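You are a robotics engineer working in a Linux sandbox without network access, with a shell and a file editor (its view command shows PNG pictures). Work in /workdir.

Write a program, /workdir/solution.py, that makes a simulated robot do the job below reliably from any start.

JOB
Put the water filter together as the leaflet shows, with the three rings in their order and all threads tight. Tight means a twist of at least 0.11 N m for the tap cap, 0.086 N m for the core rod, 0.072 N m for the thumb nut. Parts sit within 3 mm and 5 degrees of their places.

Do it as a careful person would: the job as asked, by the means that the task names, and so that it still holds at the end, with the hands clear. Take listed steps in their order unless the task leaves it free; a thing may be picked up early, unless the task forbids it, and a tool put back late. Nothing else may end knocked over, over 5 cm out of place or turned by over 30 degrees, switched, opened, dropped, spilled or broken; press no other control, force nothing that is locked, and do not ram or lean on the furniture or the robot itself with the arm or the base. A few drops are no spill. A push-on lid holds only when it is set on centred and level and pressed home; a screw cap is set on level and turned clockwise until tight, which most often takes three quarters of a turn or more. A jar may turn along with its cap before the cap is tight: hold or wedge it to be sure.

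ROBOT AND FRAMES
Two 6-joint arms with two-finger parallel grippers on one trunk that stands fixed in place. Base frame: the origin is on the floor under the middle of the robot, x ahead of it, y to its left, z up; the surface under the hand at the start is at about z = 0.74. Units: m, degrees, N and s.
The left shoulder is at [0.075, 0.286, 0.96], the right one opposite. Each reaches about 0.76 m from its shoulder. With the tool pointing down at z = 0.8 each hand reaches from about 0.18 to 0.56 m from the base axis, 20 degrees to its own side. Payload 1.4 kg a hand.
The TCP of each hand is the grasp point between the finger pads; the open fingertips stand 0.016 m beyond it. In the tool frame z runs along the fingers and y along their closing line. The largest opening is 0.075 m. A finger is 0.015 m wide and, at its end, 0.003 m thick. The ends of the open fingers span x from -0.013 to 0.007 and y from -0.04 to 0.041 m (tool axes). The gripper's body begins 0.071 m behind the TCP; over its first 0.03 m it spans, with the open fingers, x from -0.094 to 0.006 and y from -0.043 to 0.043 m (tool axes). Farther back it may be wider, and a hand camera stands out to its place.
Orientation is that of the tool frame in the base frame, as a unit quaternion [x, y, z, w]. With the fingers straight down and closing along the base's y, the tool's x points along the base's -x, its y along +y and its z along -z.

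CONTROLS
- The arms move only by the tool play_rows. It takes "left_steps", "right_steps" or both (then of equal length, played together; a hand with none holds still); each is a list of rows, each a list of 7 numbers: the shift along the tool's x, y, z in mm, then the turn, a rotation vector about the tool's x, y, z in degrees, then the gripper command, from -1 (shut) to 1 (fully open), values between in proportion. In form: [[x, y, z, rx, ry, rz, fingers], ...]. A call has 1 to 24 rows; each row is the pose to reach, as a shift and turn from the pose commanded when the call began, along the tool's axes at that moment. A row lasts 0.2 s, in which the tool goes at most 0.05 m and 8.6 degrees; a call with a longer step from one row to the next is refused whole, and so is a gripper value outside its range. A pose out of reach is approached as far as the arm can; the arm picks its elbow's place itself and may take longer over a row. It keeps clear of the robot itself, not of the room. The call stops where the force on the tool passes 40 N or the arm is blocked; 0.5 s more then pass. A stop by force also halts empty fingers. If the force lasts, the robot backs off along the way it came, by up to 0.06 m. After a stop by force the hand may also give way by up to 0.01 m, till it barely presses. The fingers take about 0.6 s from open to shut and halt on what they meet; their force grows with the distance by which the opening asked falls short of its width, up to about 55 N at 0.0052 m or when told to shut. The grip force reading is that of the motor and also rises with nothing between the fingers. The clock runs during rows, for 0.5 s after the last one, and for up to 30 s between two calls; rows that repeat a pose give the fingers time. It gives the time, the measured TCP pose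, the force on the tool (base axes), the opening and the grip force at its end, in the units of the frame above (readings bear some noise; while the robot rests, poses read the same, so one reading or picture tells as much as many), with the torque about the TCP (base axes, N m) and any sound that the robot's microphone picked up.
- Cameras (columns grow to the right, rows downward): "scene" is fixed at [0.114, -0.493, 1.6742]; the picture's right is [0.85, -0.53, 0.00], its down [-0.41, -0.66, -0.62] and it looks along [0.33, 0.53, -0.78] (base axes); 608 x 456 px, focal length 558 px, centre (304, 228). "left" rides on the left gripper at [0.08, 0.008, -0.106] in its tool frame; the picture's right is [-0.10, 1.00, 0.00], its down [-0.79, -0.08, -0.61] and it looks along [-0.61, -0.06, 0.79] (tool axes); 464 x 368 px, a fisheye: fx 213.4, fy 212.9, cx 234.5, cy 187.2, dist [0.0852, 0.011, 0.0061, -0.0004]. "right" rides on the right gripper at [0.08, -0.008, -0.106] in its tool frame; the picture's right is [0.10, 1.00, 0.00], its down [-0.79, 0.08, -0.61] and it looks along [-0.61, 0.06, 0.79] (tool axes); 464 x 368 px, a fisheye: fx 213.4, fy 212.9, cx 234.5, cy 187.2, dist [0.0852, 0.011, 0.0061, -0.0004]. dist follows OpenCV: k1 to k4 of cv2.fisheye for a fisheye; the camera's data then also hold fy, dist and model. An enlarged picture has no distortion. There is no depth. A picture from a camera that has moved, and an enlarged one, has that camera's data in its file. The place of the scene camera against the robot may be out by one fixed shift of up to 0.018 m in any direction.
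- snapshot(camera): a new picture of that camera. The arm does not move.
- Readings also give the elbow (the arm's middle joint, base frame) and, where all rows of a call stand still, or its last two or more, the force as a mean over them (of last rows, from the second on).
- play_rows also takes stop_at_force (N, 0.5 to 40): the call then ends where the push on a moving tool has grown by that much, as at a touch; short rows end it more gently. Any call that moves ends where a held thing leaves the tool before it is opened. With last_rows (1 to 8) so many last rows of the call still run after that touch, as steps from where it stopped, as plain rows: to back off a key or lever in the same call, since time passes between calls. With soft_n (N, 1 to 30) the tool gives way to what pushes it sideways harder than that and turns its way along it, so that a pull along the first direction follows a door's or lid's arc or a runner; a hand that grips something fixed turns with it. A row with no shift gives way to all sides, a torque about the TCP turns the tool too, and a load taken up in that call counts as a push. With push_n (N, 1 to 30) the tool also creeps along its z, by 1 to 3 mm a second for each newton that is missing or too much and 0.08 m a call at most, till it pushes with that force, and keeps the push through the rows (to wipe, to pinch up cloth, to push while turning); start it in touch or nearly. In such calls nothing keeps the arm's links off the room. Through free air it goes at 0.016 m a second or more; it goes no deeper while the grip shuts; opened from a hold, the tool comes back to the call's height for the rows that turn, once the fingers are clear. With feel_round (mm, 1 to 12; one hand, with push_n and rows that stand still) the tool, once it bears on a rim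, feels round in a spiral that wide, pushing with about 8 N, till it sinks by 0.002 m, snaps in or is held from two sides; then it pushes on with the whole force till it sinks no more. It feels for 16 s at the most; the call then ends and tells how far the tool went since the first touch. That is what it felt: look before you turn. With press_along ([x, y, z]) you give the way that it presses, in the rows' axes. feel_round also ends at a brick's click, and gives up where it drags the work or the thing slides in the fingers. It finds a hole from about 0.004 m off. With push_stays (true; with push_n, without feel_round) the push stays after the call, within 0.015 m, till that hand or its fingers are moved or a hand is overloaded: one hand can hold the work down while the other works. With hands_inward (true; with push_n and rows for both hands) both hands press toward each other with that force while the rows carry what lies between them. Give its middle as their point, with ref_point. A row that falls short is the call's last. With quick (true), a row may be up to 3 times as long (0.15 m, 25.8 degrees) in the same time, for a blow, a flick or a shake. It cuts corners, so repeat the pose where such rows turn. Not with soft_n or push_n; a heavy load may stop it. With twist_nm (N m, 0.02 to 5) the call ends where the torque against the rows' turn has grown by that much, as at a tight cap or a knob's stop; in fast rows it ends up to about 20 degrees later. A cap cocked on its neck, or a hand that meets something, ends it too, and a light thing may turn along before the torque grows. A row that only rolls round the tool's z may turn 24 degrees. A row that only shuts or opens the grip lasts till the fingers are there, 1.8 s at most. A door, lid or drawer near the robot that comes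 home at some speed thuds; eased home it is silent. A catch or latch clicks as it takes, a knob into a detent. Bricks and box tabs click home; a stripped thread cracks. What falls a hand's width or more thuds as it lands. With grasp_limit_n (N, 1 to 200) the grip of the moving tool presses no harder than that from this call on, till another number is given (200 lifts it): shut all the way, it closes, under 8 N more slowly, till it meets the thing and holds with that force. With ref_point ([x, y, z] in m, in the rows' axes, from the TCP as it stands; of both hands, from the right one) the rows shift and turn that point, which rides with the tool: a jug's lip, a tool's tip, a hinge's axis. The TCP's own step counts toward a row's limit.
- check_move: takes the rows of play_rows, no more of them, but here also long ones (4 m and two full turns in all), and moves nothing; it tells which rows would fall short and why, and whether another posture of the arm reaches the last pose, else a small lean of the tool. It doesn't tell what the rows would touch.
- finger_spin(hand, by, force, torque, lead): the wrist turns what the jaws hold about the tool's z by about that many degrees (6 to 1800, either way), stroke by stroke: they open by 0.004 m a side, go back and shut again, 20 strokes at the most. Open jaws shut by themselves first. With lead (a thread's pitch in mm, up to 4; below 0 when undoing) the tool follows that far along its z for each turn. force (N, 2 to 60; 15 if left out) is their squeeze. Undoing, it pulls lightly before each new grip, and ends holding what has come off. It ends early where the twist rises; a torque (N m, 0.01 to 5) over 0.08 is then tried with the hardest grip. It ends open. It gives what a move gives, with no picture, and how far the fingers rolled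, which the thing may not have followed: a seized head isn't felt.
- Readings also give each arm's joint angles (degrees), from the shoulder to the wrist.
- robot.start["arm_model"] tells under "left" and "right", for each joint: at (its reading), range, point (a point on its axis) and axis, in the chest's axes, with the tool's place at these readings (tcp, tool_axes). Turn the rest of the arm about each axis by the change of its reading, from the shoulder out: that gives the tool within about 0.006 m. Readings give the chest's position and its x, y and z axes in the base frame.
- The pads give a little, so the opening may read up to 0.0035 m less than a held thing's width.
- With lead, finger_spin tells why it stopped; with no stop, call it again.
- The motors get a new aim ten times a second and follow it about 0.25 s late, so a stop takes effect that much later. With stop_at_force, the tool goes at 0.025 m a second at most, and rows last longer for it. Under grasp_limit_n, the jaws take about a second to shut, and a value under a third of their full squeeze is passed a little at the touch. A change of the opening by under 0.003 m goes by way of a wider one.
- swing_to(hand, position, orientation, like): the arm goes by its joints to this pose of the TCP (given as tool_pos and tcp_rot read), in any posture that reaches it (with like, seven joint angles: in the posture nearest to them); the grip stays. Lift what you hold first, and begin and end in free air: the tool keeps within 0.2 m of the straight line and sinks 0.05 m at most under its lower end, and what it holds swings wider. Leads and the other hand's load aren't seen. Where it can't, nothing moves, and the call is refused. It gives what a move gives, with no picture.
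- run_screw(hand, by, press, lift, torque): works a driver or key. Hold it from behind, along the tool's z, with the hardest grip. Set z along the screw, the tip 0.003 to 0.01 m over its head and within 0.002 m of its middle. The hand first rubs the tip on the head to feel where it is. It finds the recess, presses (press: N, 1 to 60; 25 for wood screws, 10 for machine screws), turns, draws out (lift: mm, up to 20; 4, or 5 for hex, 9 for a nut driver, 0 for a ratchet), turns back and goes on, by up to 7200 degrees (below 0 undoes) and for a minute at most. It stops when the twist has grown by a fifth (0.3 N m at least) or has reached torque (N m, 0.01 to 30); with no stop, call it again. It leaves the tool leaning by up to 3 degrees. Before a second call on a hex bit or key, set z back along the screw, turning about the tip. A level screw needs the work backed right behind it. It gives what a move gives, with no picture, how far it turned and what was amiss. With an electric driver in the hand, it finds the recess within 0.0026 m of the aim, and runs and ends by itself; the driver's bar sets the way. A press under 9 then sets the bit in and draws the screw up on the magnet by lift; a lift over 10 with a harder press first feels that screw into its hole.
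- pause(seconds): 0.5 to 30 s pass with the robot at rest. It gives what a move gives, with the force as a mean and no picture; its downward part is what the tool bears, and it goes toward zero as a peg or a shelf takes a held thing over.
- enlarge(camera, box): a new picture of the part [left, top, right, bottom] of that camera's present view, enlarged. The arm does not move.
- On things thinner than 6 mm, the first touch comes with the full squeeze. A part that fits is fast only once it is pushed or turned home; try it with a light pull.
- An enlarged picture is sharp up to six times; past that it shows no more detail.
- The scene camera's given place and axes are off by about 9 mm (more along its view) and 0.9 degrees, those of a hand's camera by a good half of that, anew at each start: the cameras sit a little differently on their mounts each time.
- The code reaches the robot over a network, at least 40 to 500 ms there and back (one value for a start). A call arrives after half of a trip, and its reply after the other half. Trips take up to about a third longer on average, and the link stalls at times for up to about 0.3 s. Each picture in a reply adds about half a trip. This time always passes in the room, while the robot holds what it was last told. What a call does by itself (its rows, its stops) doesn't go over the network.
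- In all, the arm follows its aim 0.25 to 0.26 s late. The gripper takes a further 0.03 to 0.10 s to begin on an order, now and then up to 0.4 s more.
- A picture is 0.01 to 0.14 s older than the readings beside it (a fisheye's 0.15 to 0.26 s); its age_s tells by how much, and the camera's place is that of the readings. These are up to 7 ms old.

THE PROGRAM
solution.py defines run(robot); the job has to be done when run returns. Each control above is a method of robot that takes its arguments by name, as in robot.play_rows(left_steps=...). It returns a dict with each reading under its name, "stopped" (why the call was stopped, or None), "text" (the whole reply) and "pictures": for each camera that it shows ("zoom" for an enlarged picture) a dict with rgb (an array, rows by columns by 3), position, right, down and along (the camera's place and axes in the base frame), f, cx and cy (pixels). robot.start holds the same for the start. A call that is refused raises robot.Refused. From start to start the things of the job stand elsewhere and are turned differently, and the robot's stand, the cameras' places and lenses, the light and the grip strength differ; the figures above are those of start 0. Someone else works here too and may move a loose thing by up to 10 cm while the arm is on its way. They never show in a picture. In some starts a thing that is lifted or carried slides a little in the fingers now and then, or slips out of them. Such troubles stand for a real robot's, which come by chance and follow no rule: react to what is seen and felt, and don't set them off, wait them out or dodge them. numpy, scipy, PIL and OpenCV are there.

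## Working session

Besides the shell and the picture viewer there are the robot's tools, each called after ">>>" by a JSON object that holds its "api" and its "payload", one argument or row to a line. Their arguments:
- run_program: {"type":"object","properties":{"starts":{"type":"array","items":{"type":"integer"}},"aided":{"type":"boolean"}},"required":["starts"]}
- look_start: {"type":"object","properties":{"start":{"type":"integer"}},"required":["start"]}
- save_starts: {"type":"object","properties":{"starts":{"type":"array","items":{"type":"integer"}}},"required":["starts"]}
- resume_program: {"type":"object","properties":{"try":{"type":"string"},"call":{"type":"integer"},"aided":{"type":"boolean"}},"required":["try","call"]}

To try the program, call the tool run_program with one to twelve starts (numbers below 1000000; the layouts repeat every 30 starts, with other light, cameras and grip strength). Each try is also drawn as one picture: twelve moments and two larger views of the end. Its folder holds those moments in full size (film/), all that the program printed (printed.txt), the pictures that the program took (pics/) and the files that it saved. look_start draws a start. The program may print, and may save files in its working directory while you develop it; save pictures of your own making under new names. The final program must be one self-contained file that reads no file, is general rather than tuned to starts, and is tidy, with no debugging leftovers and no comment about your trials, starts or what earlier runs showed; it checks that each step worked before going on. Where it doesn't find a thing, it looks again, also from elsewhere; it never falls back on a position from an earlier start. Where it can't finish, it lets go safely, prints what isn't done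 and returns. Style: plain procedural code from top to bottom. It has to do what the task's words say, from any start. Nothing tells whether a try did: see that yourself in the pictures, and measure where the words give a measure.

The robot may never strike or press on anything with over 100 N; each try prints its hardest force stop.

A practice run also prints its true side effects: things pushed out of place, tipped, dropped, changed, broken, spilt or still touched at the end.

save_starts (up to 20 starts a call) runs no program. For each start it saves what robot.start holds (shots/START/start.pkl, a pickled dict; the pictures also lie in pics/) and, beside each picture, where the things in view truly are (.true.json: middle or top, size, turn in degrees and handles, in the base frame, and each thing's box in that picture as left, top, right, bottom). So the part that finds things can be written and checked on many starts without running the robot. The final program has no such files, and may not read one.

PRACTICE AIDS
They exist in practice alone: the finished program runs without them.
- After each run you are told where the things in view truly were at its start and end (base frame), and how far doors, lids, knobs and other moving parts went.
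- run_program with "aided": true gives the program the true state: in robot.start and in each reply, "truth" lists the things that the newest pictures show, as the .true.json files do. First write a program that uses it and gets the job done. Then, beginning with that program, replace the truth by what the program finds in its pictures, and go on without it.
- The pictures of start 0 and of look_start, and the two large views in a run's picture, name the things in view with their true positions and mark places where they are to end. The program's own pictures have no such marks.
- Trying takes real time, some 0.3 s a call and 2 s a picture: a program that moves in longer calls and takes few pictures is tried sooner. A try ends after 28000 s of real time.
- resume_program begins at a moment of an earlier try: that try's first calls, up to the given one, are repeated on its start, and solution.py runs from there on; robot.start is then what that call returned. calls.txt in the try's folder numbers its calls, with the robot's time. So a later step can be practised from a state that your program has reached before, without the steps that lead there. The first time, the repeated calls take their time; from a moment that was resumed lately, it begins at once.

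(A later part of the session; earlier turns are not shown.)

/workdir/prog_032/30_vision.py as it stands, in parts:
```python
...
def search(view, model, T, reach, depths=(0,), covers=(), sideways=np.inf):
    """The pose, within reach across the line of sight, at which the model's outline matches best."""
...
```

```bash
cd /workdir; for s in 301 304 307 313; do echo == $s; grep -E 'DROP|STOOD|FAIL|TROUBLE|  turn|  park|Error' runs/033_start$s/out.txt | sed 's/tilt, pitches, merits//; s/\[ *[0-9.]* *-\?[0-9.]* *740\.\]//' | tr -s ' ' | awk '{k=$0; sub(/^\[[0-9 ]*\]/,"",k); if(k!=p)print; p=k}' | cut -c1-90; done
```

```text
== 301
[47 81] DROP plunger
[68 100] turn plunger 90 -82.81 6.84 right 0 48.0 -42.0 0.94 5.89 
[71 116] TROUBLE the plunger is not where it was
[86 129] turn plunger 90 97.67 3.9 right -90 -9.0 -9.0 1.28 2.62 
[100 162] TROUBLE the plunger has fallen over
[100 162] turn plunger 90 -170.19 7.33 right 0 45.0 -45.0 1.93 5.41 
[114 182] STOOD plunger [ 413.7 -571.7 741. ] [0.424, -0.567, 0.758] 0
[123 200] DROP rod
[146 220] turn rod 90 -109.36 7.73 right 0 36.0 -54.0 1.85 5.88 
[160 251] TROUBLE the rod has fallen over
[160 251] turn rod 180 -9.84 3.76 right -90 63.0 -27.0 1.82 1.94 
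[163 256] TROUBLE the rod is not where it was
[163 256] STOOD rod [ 438.9 -413.8 739.4] [0.449, -0.413, 0.783] 0
[173 276] DROP sleeve
[216 322] TROUBLE the sleeve is nowhere in sight
[528 762] FAIL sleeve the sleeve is nowhere in sight [0.272, -0.076, 0.027] 90
[538 794] DROP cap
[582 841] park rod right 
[598 881] TROUBLE the cap has fallen over
[598 881] turn cap 69 -10.92 7.6 right 18 -8.96 42.0 2.0 5.6 
[600 885] TROUBLE the cap is not where it was
[618 899] turn cap 90 69.81 7.63 right -18 39.0 -33.0 1.82 5.8 
[631 928] STOOD cap [ 413.9 -448.7 741.7] [0.423, -0.451, 0.753] 0
[640 947] DROP nut
[663 966] STOOD nut [ 343.8 -346.1 743.5] [0.352, -0.346, 0.754] 0
[674 994] DROP red ring
[696 1014] STOOD red ring [ 403.7 -234.4 744.1] [0.412, -0.235, 0.754] 0
== 304
[56 82] DROP plunger
[64 88] STOOD plunger [346.6 -22.6 786.8] [0.287, -0.174, 0.75] 90
[75 108] DROP rod
[123 159] TROUBLE the rod is nowhere in sight
[477 671] FAIL rod the rod is nowhere in sight [0.412, -0.343, 0.76] 96
[488 711] DROP sleeve
[496 717] STOOD sleeve [453. -34. 963.6] [0.417, -0.245, 0.772] 90
[509 741] DROP cap
[537 765] STOOD cap [ 341. -114.9 739.7] [0.337, -0.114, 0.753] 0
[550 794] DROP nut
[577 816] turn nut 90 -121.45 7.63 right -18 45.0 -27.0 1.84 5.79 
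[593 845] STOOD nut [ 472.4 -459.7 741.7] [0.47, -0.455, 0.75] 0
[603 865] DROP red ring
[629 887] STOOD red ring [ 441.9 -430. 740.1] [0.437, -0.426, 0.75] 0
== 307
[52 86] DROP plunger
[75 108] turn plunger 90 -83.24 6.76 right 0 48.0 -42.0 0.85 5.91 
[91 143] STOOD plunger [ 462.6 -470.5 741.3] [0.474, -0.466, 0.758] 0
[102 163] DROP rod
[125 184] turn rod 90 94.12 6.2 right 0 35.37 -54.0 0.35 5.85 
[128 201] TROUBLE the rod is not where it was
[147 218] TROUBLE the rod has fallen over
[147 218] FAIL rod the rod has fallen over [0.619, -0.316, 0.752] 90
[158 254] DROP sleeve
[166 261] STOOD sleeve [546.8 -34.4 979.5] [0.312, -0.104, 0.768] 90
[176 282] DROP cap
[202 306] turn cap 90 -79.06 7.64 right -18 48.0 -24.0 1.8 5.84 
[220 342] STOOD cap [ 410.3 -567. 741.8] [0.421, -0.564, 0.753] 0
[230 360] DROP nut
[277 411] turn nut 90 -30.19 7.41 right 18 -24.0 48.0 1.84 5.57 
[281 433] TROUBLE the nut is not where it was
[318 473] turn nut 90 156.24 7.14 right -18 45.0 -27.0 1.41 5.73 
[323 493] TROUBLE the nut is not where it was
[342 510] turn nut 90 64.43 6.41 right 18 -23.61 48.0 0.84 5.57 
[356 539] STOOD nut [ 508.7 -417.2 742.6] [0.52, -0.414, 0.75] 180
[366 560] DROP red ring
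[390 582] STOOD red ring [ 418.5 -238.1 743.8] [0.427, -0.237, 0.754] 0
== 313
[58 83] DROP plunger
[82 102] park nut right 
[96 130] TROUBLE the plunger has fallen over
[96 130] turn plunger 90 98.4 4.9 right -90 -3.0 -3.0 1.9 3.0 
[112 150] TROUBLE the plunger has fallen over
[112 150] turn plunger 90 170.2 7.45 right 0 45.0 -45.0 1.99 5.46 
[126 168] STOOD plunger [ 492.8 -406.9 741.2] [0.491, -0.402, 0.758] 0
[137 186] DROP rod
[163 206] turn rod 90 100.53 4.92 right -90 -0.0 -0.0 1.92 3.0 
[177 236] TROUBLE the rod has fallen over
[177 236] turn rod 90 150.07 7.84 right 0 45.0 -45.0 1.96 5.88 
[191 256] TROUBLE the rod has fallen over
[191 256] turn rod 180 -19.95 3.77 right -90 63.0 -27.0 1.9 1.87 
[194 260] TROUBLE the rod is not where it was
[194 260] STOOD rod [ 440.5 -542.3 739.6] [0.438, -0.538, 0.783] 0
[204 280] DROP sleeve
[228 300] turn sleeve 90 117.77 6.34 right 18 -7.79 63.0 0.85 5.5 
[232 312] TROUBLE the sleeve is not where it was
[251 325] turn sleeve 90 92.8 7.58 right 0 -39.0 51.0 1.69 5.89 
[267 355] STOOD sleeve [ 413.6 -642.3 741. ] [0.411, -0.636, 0.773] 180
[278 374] DROP cap
[286 381] TROUBLE the tank is not where it was
[318 407] FAIL cap the tank is not where it was [0.537, -0.45, 0.753] 0
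[349 447] DROP nut
[373 467] turn nut 180 90.0 1.77 right 105 -27.0 48.0 1.22 0.55 
[377 480] TROUBLE the nut is not where it was
[377 480] STOOD nut [ 467.6 -602.1 742.7] [0.346, -0.555, 0.75] 0
[386 500] DROP red ring
[412 520] STOOD red ring [ 403. -207.7 744.7] [0.331, -0.233, 0.754] 0
```

```bash
cd /workdir && grep -h '  sits' runs/033_*/out.txt | sed 's/ T \[.*//' | awk '$(NF-1)>0.27' | tr -s ' ' | cut -c1-100; echo; python - <<'E'
import glob,re,numpy as np
R={}
for f in glob.glob('runs/0[23][01345]_*/out.txt'):
    if f[5:8]<'023':continue
    L=open(f).read().split('\n')
    for i,l in enumerate(L):
        if 'DONE' in l:
            j=i-1;b=[]
            while '  sits' in L[j]:
                m=re.search(r'sits (.*?) \[.*?\] \[.*?\] ([\d.]+) ([\d.]+)',L[j]);b.append((float(m[2]),float(m[3])));j-=1
            if b:R.setdefault(m[1],[]).append(max(b))
for n,v in R.items():
    v=np.array(v);print(n,len(v),'score',np.percentile(v[:,0],[0,5,50]).round(2),'share',np.percentile(v[:,1],[0,5,50]).round(2))
E
```

```text
[60 93] sits plunger [ 0.4 1.6 -0.9] [ 0.7 -1.1] 0.35 0.76
[160 241] sits sleeve [ 3.4 -2.3 39.1] [-2.3 10.9] 0.35 0.89
[160 241] sits sleeve [-2.5 -2.4 88.1] [3. 2.1] 0.36 0.94
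[53 87] sits plunger [0.9 1.3 0. ] [ 1.1 -0.4] 0.3 0.66
[239 364] sits sleeve [ 2.6 -2.2 47.9] [ 4.3 10.8] 0.28 0.85
[276 420] sits sleeve [ 3. -3.1 47.5] [ 5.3 10.6] 0.28 0.82
[433 635] sits sleeve [ 2.9 -2.9 47.8] [ 4.8 10.4] 0.29 0.83
[60 85] sits plunger [ 1.1 -0.5 0.1] [-1.3 0.5] 0.33 0.65
[64 88] sits plunger [0.6 1.2 0.1] [ 1.6 -0.9] 0.35 0.74
[496 717] sits sleeve [-0.3 -2.4 38.4] [3.5 3.3] 0.28 0.87
[496 717] sits sleeve [-0.2 -1.8 40.6] [-3.7 10.5] 0.33 0.86
[496 717] sits sleeve [ 0.9 3.3 74.2] [-0.5 8.1] 0.33 0.94
[97 135] sits plunger [ 1.4 0.4 -0.4] [2.2 1. ] 0.31 0.71
[162 230] sits sleeve [-1. 0.1 36.6] [-3.7 6.1] 0.29 0.92
[162 230] sits sleeve [-3. -0.3 48.9] [ 1.7 -7.6] 0.3 0.95
[162 230] sits sleeve [ 1.2 -0.9 71.5] [ 3.4 -1.1] 0.33 0.95
[162 230] sits sleeve [-1.3 -3.1 73.4] [2.9 2.8] 0.33 0.8
[162 230] sits sleeve [ 0.1 -2.9 74.7] [3.1 8.8] 0.34 0.82
[162 230] sits sleeve [ 1.8 -1. 86.6] [-3.2 6.6] 0.48 1.0
[59 93] sits plunger [ 0.7 1.1 -0.4] [ 0.8 -0.5] 0.31 0.59
[166 261] sits sleeve [ 5. 3.8 39.2] [-2.5 9.5] 0.29 0.88
[166 261] sits sleeve [-0.5 2.7 51.5] [-2. -0.2] 0.29 0.94
[166 261] sits sleeve [ 1.7 3.1 78.6] [ 1. -1.3] 0.36 0.93
[166 261] sits sleeve [ 2.9 3.4 81.7] [-1.8 3.9] 0.38 0.94
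[166 261] sits sleeve [-1.7 2. 89. ] [-2.5 -1.4] 0.39 0.93
[58 84] sits plunger [ 0.9 1.3 -0.6] [ 0.9 -0.1] 0.36 0.75

plunger 59 score [0.51 0.56 0.65] share [0.74 0.92 0.99]
deck 58 score [0.47 0.62 0.71] share [0.8  0.98 0.99]
gasket 58 score [0.64 0.83 0.93] share [0.64 0.73 0.86]
red ring 56 score [0.47 0.52 0.61] share [0.87 0.93 0.97]
yellow ring 56 score [0.58 0.6  0.67] share [0.85 0.92 0.96]
black ring 56 score [0.52 0.54 0.62] share [0.89 0.97 0.99]
sleeve 55 score [0.61 0.75 0.82] share [0.39 0.87 0.98]
plate 55 score [0.69 0.77 0.89] share [0.77 0.9  0.99]
upper tank 54 score [0.57 0.58 0.66] share [1. 1. 1.]
lid 53 score [0.36 0.58 0.67] share [0.63 0.75 0.97]
```

```bash
cd /workdir && wc -l prog/* && cat prog/40_find.py
```

```text
    86 prog/10_head.py
   166 prog/20_geometry.py
   235 prog/30_vision.py
   353 prog/40_find.py
   309 prog/50_motion.py
    66 prog/60_survey.py
   404 prog/70_handle.py
   390 prog/80_fit.py
    85 prog/85_run.py
    43 prog/90_dev.py
  2137 total


# ---------------------------------------------------------------- finding things

def likeness(rgb, colour):
    """How well each pixel fits one of the colour's ranges."""
    hsv = cv2.cvtColor(rgb.astype(np.float32) / 255, cv2.COLOR_RGB2HSV)
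    best = 0
    for ranges in COLOUR[colour]:
        like = 1
        for k, ((low, high), soft) in enumerate(zip(ranges, (5, 0.1, 0.12))):
            off = np.abs((hsv[..., k] - (low + high) / 2 + 180) % 360 - 180) - (high - low) / 2
            like = like * np.clip(1 - off / soft, 0, 1)
        best = np.maximum(best, like)
    return best


def colour_share(view, name, T, covers=()):
    """How much of the part's visible surface has its colour, and how many square pixels of it are in view."""
    s, around = np.array(SECTION[name], float), about(Z, np.arange(0, 360, 15))[:, :3, 0]
    points, areas = [], []
    for (r0, z0), (r1, z1) in zip(s, s[1:]):
        for r, z in np.linspace((r0, z0), (r1, z1), 7)[1::2]:
            points.append(r * around + z * Z)
            areas.append(((z1 - z0) * around - (r1 - r0) * Z) * r * np.radians(15) / 3)
    points, eye = np.vstack(points), apply(inverse(T), place(view["pose"]))
    size = (np.vstack(areas) * unit(eye - points)).sum(1) * view["f"][0] ** 2 / ((eye - points) ** 2).sum(1)
    uv = project(view, apply(T, points))
    size = np.maximum(size, 0) * shown(view, uv) * ~covered(view, apply(T, points), [(model_of(name), T), *covers])
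    like = likeness(sample(view["rgb"], uv[None]), PART[name]["colour"])[0]
    return like @ size / (size.sum() + 1e-9), size.sum()


def table_grid(cell):
    x, y = np.meshgrid(*(np.arange(low, high, cell, np.float32) for low, high in FIELD.T))
    return np.dstack([x, y, 0 * x + TABLE + 2])


def rim_match(view, grid, name, r, z, across):
    """For each cell of the grid, how well the picture shows this rim of the part over it, and how much of it.

    Slim parts are known by their two sides, and so are lying ones, for which across tells where the sides are."""
    cell, uv, sight = grid[0, 1, 0] - grid[0, 0, 0], project(view, grid + z * Z), grid - place(view["pose"])
    rgb, valid = sample(view["rgb"], uv), shown(view, uv)
    field = edge_field(rgb, valid)
    if name in SLIM or across is not None:
        n = unit(np.cross(sight, Z))[..., :2] if across is None else across
        along = np.maximum(field[0] * (n[..., 0] ** 2 - n[..., 1] ** 2) + 2 * field[1] * n[..., 0] * n[..., 1], 0)
        half = r * np.hypot((sight[..., :2] * n).sum(2, keepdims=True) / sight[..., 2:], 1)
        cells = (grid - grid[0, 0])[..., :2] / cell
        edges = np.sqrt(np.multiply(*(sample(along, cells + side * n * half / cell) for side in (-1, 1))))
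        if name in SLIM:
            blue = cv2.blur(rgb[..., 2] * np.float32(SLIM[name]), (3, 3))
            beside = np.maximum(*(sample(blue, cells + side * n * (half + 5) / cell) for side in (-1, 1)))
            edges *= np.clip((blue - beside + 5) / 25, 0, 1)
    else:
        ring = about(Z, np.arange(0, 360, 3))[:, :2, 0]
        edges = edge_match(field, ring * r / cell, ring)
    tint = likeness(rgb, PART[name]["colour"]) if z < 70 else 1
    away = np.hypot(*np.mgrid[-int(r / cell):int(r / cell) + 1, -int(r / cell):int(r / cell) + 1]) * cell
    band = ((away < r - 1) & (away > r - 7)).astype(np.float32)
    tinted, share = (cv2.filter2D(image.astype(np.float32), -1, band / band.sum()) for image in (tint * valid, valid))
    return np.maximum(edges * tinted, 0) / np.maximum(share, 0.5) ** 2, share


def evidence(views, grid, name, rims, across=None):
    """For each cell of the grid, how well these rims and the part's colour show there in all the pictures."""
    total, seen = np.zeros((2,) + grid.shape[:2])
    for view in views:
        coarse = grid[::8, ::8]
        rows, columns = np.nonzero(shown(view, project(view, coarse))
                                   & (np.linalg.norm(coarse - place(view["pose"]), axis=2) < 600))
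        if len(rows) > 8:
            cut = np.s_[8 * rows.min():8 * rows.max() + 8, 8 * columns.min():8 * columns.max() + 8]
            scores, shares = zip(*(rim_match(view, grid[cut], name, r, z, across) for r, z in rims))
            weight = (np.min(shares, 0) * 400 / np.linalg.norm(grid[cut] - place(view["pose"]), axis=2)) ** 2
            total[cut] += weight * np.prod(np.add(scores, 0.01), 0) ** (0.5 / len(rims))
            seen[cut] += weight
    return total / (seen + 0.5)


def peaks(score, grid, count, apart):
    """The cells with the best scores, at least so far apart."""
    cells = []
    for _ in range(count):
        cells.append(np.unravel_index(score.argmax(), score.shape))
        score = score * (np.linalg.norm(grid - grid[cells[-1]], axis=2) >= apart)
    return cells


def spots(views, name, count):
    """Poses at which the part may stand."""
    rims = PART[name]["rims"]
    grid = table_grid(max(2.0, rims[0][0] ** 0.5 / 2))
    return [shift(grid[cell]) for cell in peaks(evidence(views, grid, name, rims), grid, count, rims[0][0] + 10)]


def waist(name):
    """The middle of the part's widest stretch."""
    return max(z for r, z in SECTION[name] if r > radius(name) - 1) / 2 * Z


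def end_for_end(name, T):
    return T @ shift(2 * waist(name)) @ about(Y, 180)


def nearness(name, points):
    """How likely each place is for a lost part, by where the part last was."""
    return np.interp(np.linalg.norm((points - place(things[name]["pose"]))[..., :2], axis=-1), [170, 330], [1, 0.65])


def lying_spots(views, name, count):
    """Poses at which the part may lie on its side: where its two sides show for just its length."""
    grid, r, half, ways, scores = table_grid(2.0), radius(name), waist(name)[2], about(Z, np.arange(0, 180, 12)), []
    for way in ways:
        score = evidence(views, grid, name, [(r, r)], way[:2, 1])
        before, *along, after = (sample(score, (grid[..., :2] + step * way[:2, 0] - FIELD[0]) / 2)
                                 for step in np.r_[-half - 12, np.linspace(-0.8, 0.8, 7) * half, half + 12])
        scores.append(np.mean(along, 0) - 0.6 * np.maximum(before, after))
    best = np.argmax(scores, 0)
    found = [shift(grid[cell] + r * Z) @ ways[best[cell]] @ about(Y, 90) @ shift(-waist(name))
             for cell in peaks(np.max(scores, 0) * nearness(name, grid), grid, count, r + 5)]
    return found + [end_for_end(name, T) for T in found if name in ONE_WAY]


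def tap_way(views, T):
    """The tank's pose, turned so that its tap lies where the pictures show it."""
    angles, score = np.arange(0, 360, 2), 0
    points, tangents = outline([("tap", TAP)], TAP + 1000 * Z, 0.003)
    for view in views:
        poses = shift(place(T)) @ about(Z, angles)
        uv, ahead = (project(view, np.array([apply(P, p) for P in poses])) for p in (points, points + tangents))
        t = unit(ahead - uv)
        straight, slanted = (sample(f, uv) for f in edge_field(view["rgb"], view["mask"] == 0))
        edges = straight * (t[..., 1] ** 2 - t[..., 0] ** 2) - 2 * slanted * t[..., 0] * t[..., 1]
        pipe = project(view, np.array([apply(P, np.linspace(75 * X, TAP, 8) + 55 * Z) for P in poses]))
        white = likeness(sample(view["rgb"], pipe), "white").mean(1)
        score = score + (edges * shown(view, uv)).mean(1) * white
    return shift(place(T)) @ about(Z, angles[np.argmax(score)])


def tap_score(views, T, covers=()):
    """How well the pictures show the tap where this pose of the tank has it."""
    base, _, tap, *fitted = model_of("tank")
    return fit(views, [tap], T, (1.5, 0.01, 0.01), (1.5, 1), [*covers, ([base, *fitted], T)])[1]


def pale_top(view, name, T):
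    """1 where the part's top is as light as what lies round it, 0 where it is clearly darker, like print on paper."""
    ring = about(Z, np.arange(0, 360, 20))[:, :3, 0] * radius(name)
    top, beside = sample(view["rgb"], project(view, apply(T, [0.6 * ring, 1.8 * ring] + height(name) * Z))).min(2)
    return np.interp(np.median(top) / (np.percentile(beside, 75) + 1), [0.75, 0.97], [0, 1])


def candidates(views, name, starts, loose, widths=(2, 1.4, 1, 0.7)):
    """The part fitted from each of these poses, as (score, name, pose), the likeliest first."""
    found = []
    for T in starts:
        T, score, _ = fit(views, model_of(name), tap_way(views, T) if name == "tank" else T, loose, widths)
        if name == "tank" and tap_score(views, T) < 0.33:
            score /= 2
        share, size = np.array([colour_share(view, name, T) for view in views]).T
        if name == "nut" and not fallen(T):
            share *= [pale_top(view, name, T) for view in views]
        found.append((score * (share @ size ** 0.5) / (np.sum(size ** 0.5) + 1), name, T))
    return sorted(found, key=lambda c: -c[0])


def standing(views, name):
    return candidates(views, name, spots(views, name, 50 if name in SLIM else 5), (2, 0.3, 3))


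def lying(views, name):
    """Candidates for the part on its side; the best one may also be propped up on something."""
    how = (3, 4, 3), (4, 3, 2, 1.4, 1, 0.7)
    found = candidates(views, name, lying_spots(views, name, 12), *how)
    best = max(found, key=lambda c: c[0] * nearness(name, place(c[2])))[2] @ shift(waist(name))
    return found + candidates(views, name, best @ about(Y, [-28, -14, 14, 28]) @ shift(-waist(name)), *how)


def right_way_round(views, name, T):
    """The part's pose, turned end for end if the pictures show clearly more of its edges that way."""
    if name not in ONE_WAY:
        return T
    scores, counts = [], []
    for start in (T, end_for_end(name, T)):
        fitted, score, _ = fit(views, model_of(name), start, (3, 2, 3), (2, 1.2, 0.8), others(name))
        scores.append(score)
        counts.append(sum(len(model_edges(view, model_of(name), fitted, others(name), 2)[0]) for view in views))
    this, other = (np.array(scores) - 0.5 * max(scores)) * counts
    log("  way round", name, 100 * (other - this) / (counts[0] + 1))  #DEV
    return fitted if other > this + 0.012 * counts[0] else T


def note_sighting(view, name, T, cov):
    """Keep a sighting of a part that stands on the table, for the calibration."""
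    thing = things.setdefault(name, {"pose": T, "state": "loose"})
    if thing.get("mark") is None:
        thing["mark"] = len(job["marks"])
        job["marks"].append(np.r_[place(T)[:2], TABLE if name == "tank" else TABLE + 2])
        job["levels"].append((job["marks"][-1][2], 0.3 if name == "tank" else 2.0))
    sight = place(T) - place(view["pose"])
    cov = cov[:5, :5] + np.diag([2e-6 * sight @ sight] * 3 + [0.2] * 2)
    cov[:3, :3] += 5e-5 * np.outer(sight, sight)
    job["sightings"].append({"hand": view["hand"], "q": view["q"], "mark": thing["mark"],
                             "seen": inverse(view["pose"]) @ T, "weight": inverse(np.linalg.cholesky(cov))})


def calibrate(scales=(4, 3)):
    """Find the arms' errors and the parts' places that agree best with all sightings; stray ones count little."""
    usual = np.r_[0, 0, 0, 0, -1, np.zeros(10)]
    spread = np.r_[12, 6, 5, 0.4, 0.6, 0.2, 0.5, 0.8, 0.8, 2, 2, 3, 0.4, 0.4, 0.3]
    levels = np.array(job["levels"])
    x = np.r_[arms["left"]["error"], arms["right"]["error"], np.ravel(job["marks"])]
    known = np.r_[spread, spread, np.c_[np.full((len(levels), 2), 300), levels[:, 1]].ravel()] ** -2.0
    prior = np.r_[usual, usual, np.c_[np.array(job["marks"])[:, :2], levels[:, 0]].ravel()]
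    for scale in scales:
        H, b = np.diag(known), known * (prior - x)
        for first, hand in zip((0, 15), HANDS):
            own = [s for s in job["sightings"] if s["hand"] == hand]
            if not own:
                continue
            q, mark, seen, weight = (np.array([s[key] for s in own]) for key in ("q", "mark", "seen", "weight"))
            T = camera_at(hand, q, (x[first:first + 15] + 1e-3 * np.eye(16, 15))[:, None]) @ seen
            columns = 30 + 3 * mark[:, None] + np.arange(3)
            miss = np.einsum("nij,knj->nik", weight, np.dstack([place(T) - x[columns], turn_to_upright(T)]))
            J = np.zeros((len(own), 5, len(x)))
            J[..., first:first + 15] = 1e3 * (miss[..., :15] - miss[..., 15:])
            np.put_along_axis(J, columns[:, None].repeat(5, 1), -weight[..., :3], 2)
            trust = (1 + (miss[..., 15] ** 2).sum(1) / scale ** 2)[:, None] ** -0.5
            J = (J * trust[..., None]).reshape(-1, len(x))
            H, b = H + J.T @ J, b - J.T @ (miss[..., 15] * trust).ravel()
        x = x + np.linalg.solve(H, b)
    arms["left"]["error"], arms["right"]["error"], job["marks"] = x[:15], x[15:30], list(x[30:].reshape(-1, 3))
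    for thing in things.values():
        if thing.get("mark") is not None:
            thing["pose"] = shift(job["marks"][thing["mark"]]) @ about(Z, heading(thing["pose"][:3, 0]))


def turn_to_upright(T):
    """How far the pose leans, as turns about x and y."""
    return np.degrees(np.cross(Z, T[..., :3, 2])[..., :2])


def forget_sightings():
    job.update(sightings=[], marks=[], levels=[])
    things.clear()


def others(*names):
    """Models and poses of all things but these and those in a hand."""
    return [(model_of(name), thing["pose"]) for name, thing in things.items()
            if name not in names and (thing["state"] == "loose" or thing["state"] == "lost" and name == "tank")]


def note_all(views):
    """Sight every loose part in each picture, and calibrate the arms by that."""
    for view in views:
        for name, thing in things.items():
            if thing["state"] == "loose" and lean(thing["pose"]) < 10:
                T, score, cov = fit([view], model_of(name), thing["pose"], (15, 5, 3), (2, 1.2, 0.7), others(name))
                share, size = colour_share(view, name, T, others(name))
                if score * share > 0.25 and size > 25:
                    note_sighting(view, name, T, cov)
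    calibrate((10, 5, 3))
    for view in views:
        view["pose"] = camera_at(view["hand"], view["q"])


def assign(found, least=0.3):
    """Give each lost part the best of its candidates, and no place to two parts."""
    for score, name, T in sorted(found, key=lambda c: -c[0]):
        taken = any(np.linalg.norm((apply(T, waist(name)) - apply(thing["pose"], waist(other)))[:2])
                    < radius(name) + radius(other) - 5 for other, thing in things.items() if thing["state"] == "loose")
        log("   candidate", name, round(score, 2), place(T), round(lean(T)), "taken" * taken, "had" * (name in things)) if score > (0.35 if taken else 0.2) else 0  #DEV
        if things.get(name, {}).get("state", "lost") == "lost" and score > least and not taken:
            things[name] = {"pose": at_rest(T), "state": "loose"}


def find_stray(views, name, least):
    """Look for a lost part in these pictures; it may have fallen over."""
    found = standing(views, name) + (lying(views, name) if name in TIPPY else [])
    assign([(score * nearness(name, place(T)), name, T) for score, _, T in found], least)
    if things[name]["state"] == "loose":
        things[name]["pose"] = at_rest(right_way_round(views, name, things[name]["pose"]))


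def radius(name):
    return max(r for r, _ in SECTION[name])


def map_table(views):
    """Calibrate the arms roughly by the most striking parts, then find all parts and calibrate by them."""
    forget_sightings()
    for name in ("deck", "gasket", "red ring", "yellow ring", "black ring", "plate", "cap", "sleeve", "lid", "tank"):
        found = [(view, *candidates([view], name, spots([view], name, 3), (15, 3, 3))[0]) for view in views]
        found = [(view, T) for view, score, _, T in found if score > 0.3]
        for view, T in found:
            if sum(np.linalg.norm(place(T) - place(other)) < 70 for _, other in found) > len(found) / 2:
                note_sighting(view, name, *fit([view], model_of(name), T, (15, 5, 3), (0.7,))[::2])
    if len(things) < 4:
        raise RuntimeError("the parts are not in sight")
    calibrate((100, 50, 25, 12, 6, 4, 3))
    for view in views:
        view["pose"] = camera_at(view["hand"], view["q"])
    forget_sightings()
    assign([candidate for name in PART for candidate in standing(views, name)])
    note_all(views)


def map_ground(views):
    """For each cell of the table, how far it is from where bare table ends; below zero on a tray or the like."""
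    grid, votes, seen = table_grid(4), 0, 0
    for view in views:
        uv = project(view, grid)
        blocked = np.zeros_like(view["mask"])
        for model, T in others():
            fill_hull(blocked, project(view, apply(T, corners(model, 16))))
        weight = shown(view, uv) & (sample(cv2.dilate(blocked, np.ones((5, 5))), uv) == 0)
        weight = weight * (400 / np.linalg.norm(grid - place(view["pose"]), axis=2)) ** 2
        votes, seen = votes + weight * likeness(sample(view["rgb"], uv), "wood"), seen + weight
    wood = cv2.medianBlur((votes > 0.5 * seen).astype(np.uint8), 3)
    known = cv2.erode((seen > 0).astype(np.uint8), np.ones((3, 3)))
    ends = [np.rot90(carried_on(np.rot90(wood, k), np.rot90(known, k)), -k) for k in range(4)]
    bare = cv2.medianBlur(ends[0] & ends[2] | ends[1] & ends[3], 5)
    job["ground"] = 4 * (cv2.distanceTransform(bare, cv2.DIST_L2, 5) - cv2.distanceTransform(1 - bare, cv2.DIST_L2, 5))


def carried_on(image, known):
    """The image with each unknown cell filled from the nearest known one above it."""
    return np.take_along_axis(image, np.maximum.accumulate(np.arange(len(known))[:, None] * known), 0)


def ground(points):
    return sample(job["ground"], (points[..., :2] - FIELD[0]) / 4)


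def fill_hull(image, uv):
    cv2.fillConvexPoly(image, cv2.convexHull(np.clip(uv, -3000, 3000).astype(np.int32)), 1)


def hand_mask(view, gap):
    """The pixels that the hand's own fingers and body cover, and the fisheye's black corners."""
    mask, own = np.zeros_like(view["mask"]), dict(view, pose=arms[view["hand"]]["mount"])
    if view["dist"] is not None:
        mask[np.linalg.norm((np.indices(mask.shape[::-1]).T - view["c"]) / view["f"], axis=2) > 1.26] = 1
    root, knee, end, front, back, far = FINGER
    pads = [[knee, knee * [1, 0, 1], end, front, back, far], [root, root * [1, 0, 1], knee, knee * [1, 0, 1], far, [-94, 0, -62]]]
    solids = [(np.array(pad) + gap / 2 * Y) * [1, side, 1] for pad in pads for side in (-1, 1)]
    solids.append(np.array([[x, y, z] for x in (-94, 8) for y in (-48, 48) for z in (-70, -170)]))
    for solid in solids:
        fill_hull(mask, project(own, (solid[:, None] + solid).reshape(-1, 3) / 2))
    return cv2.dilate(mask, np.ones((3, 3)), iterations=int(view["f"][0] / 130) + 1)
```

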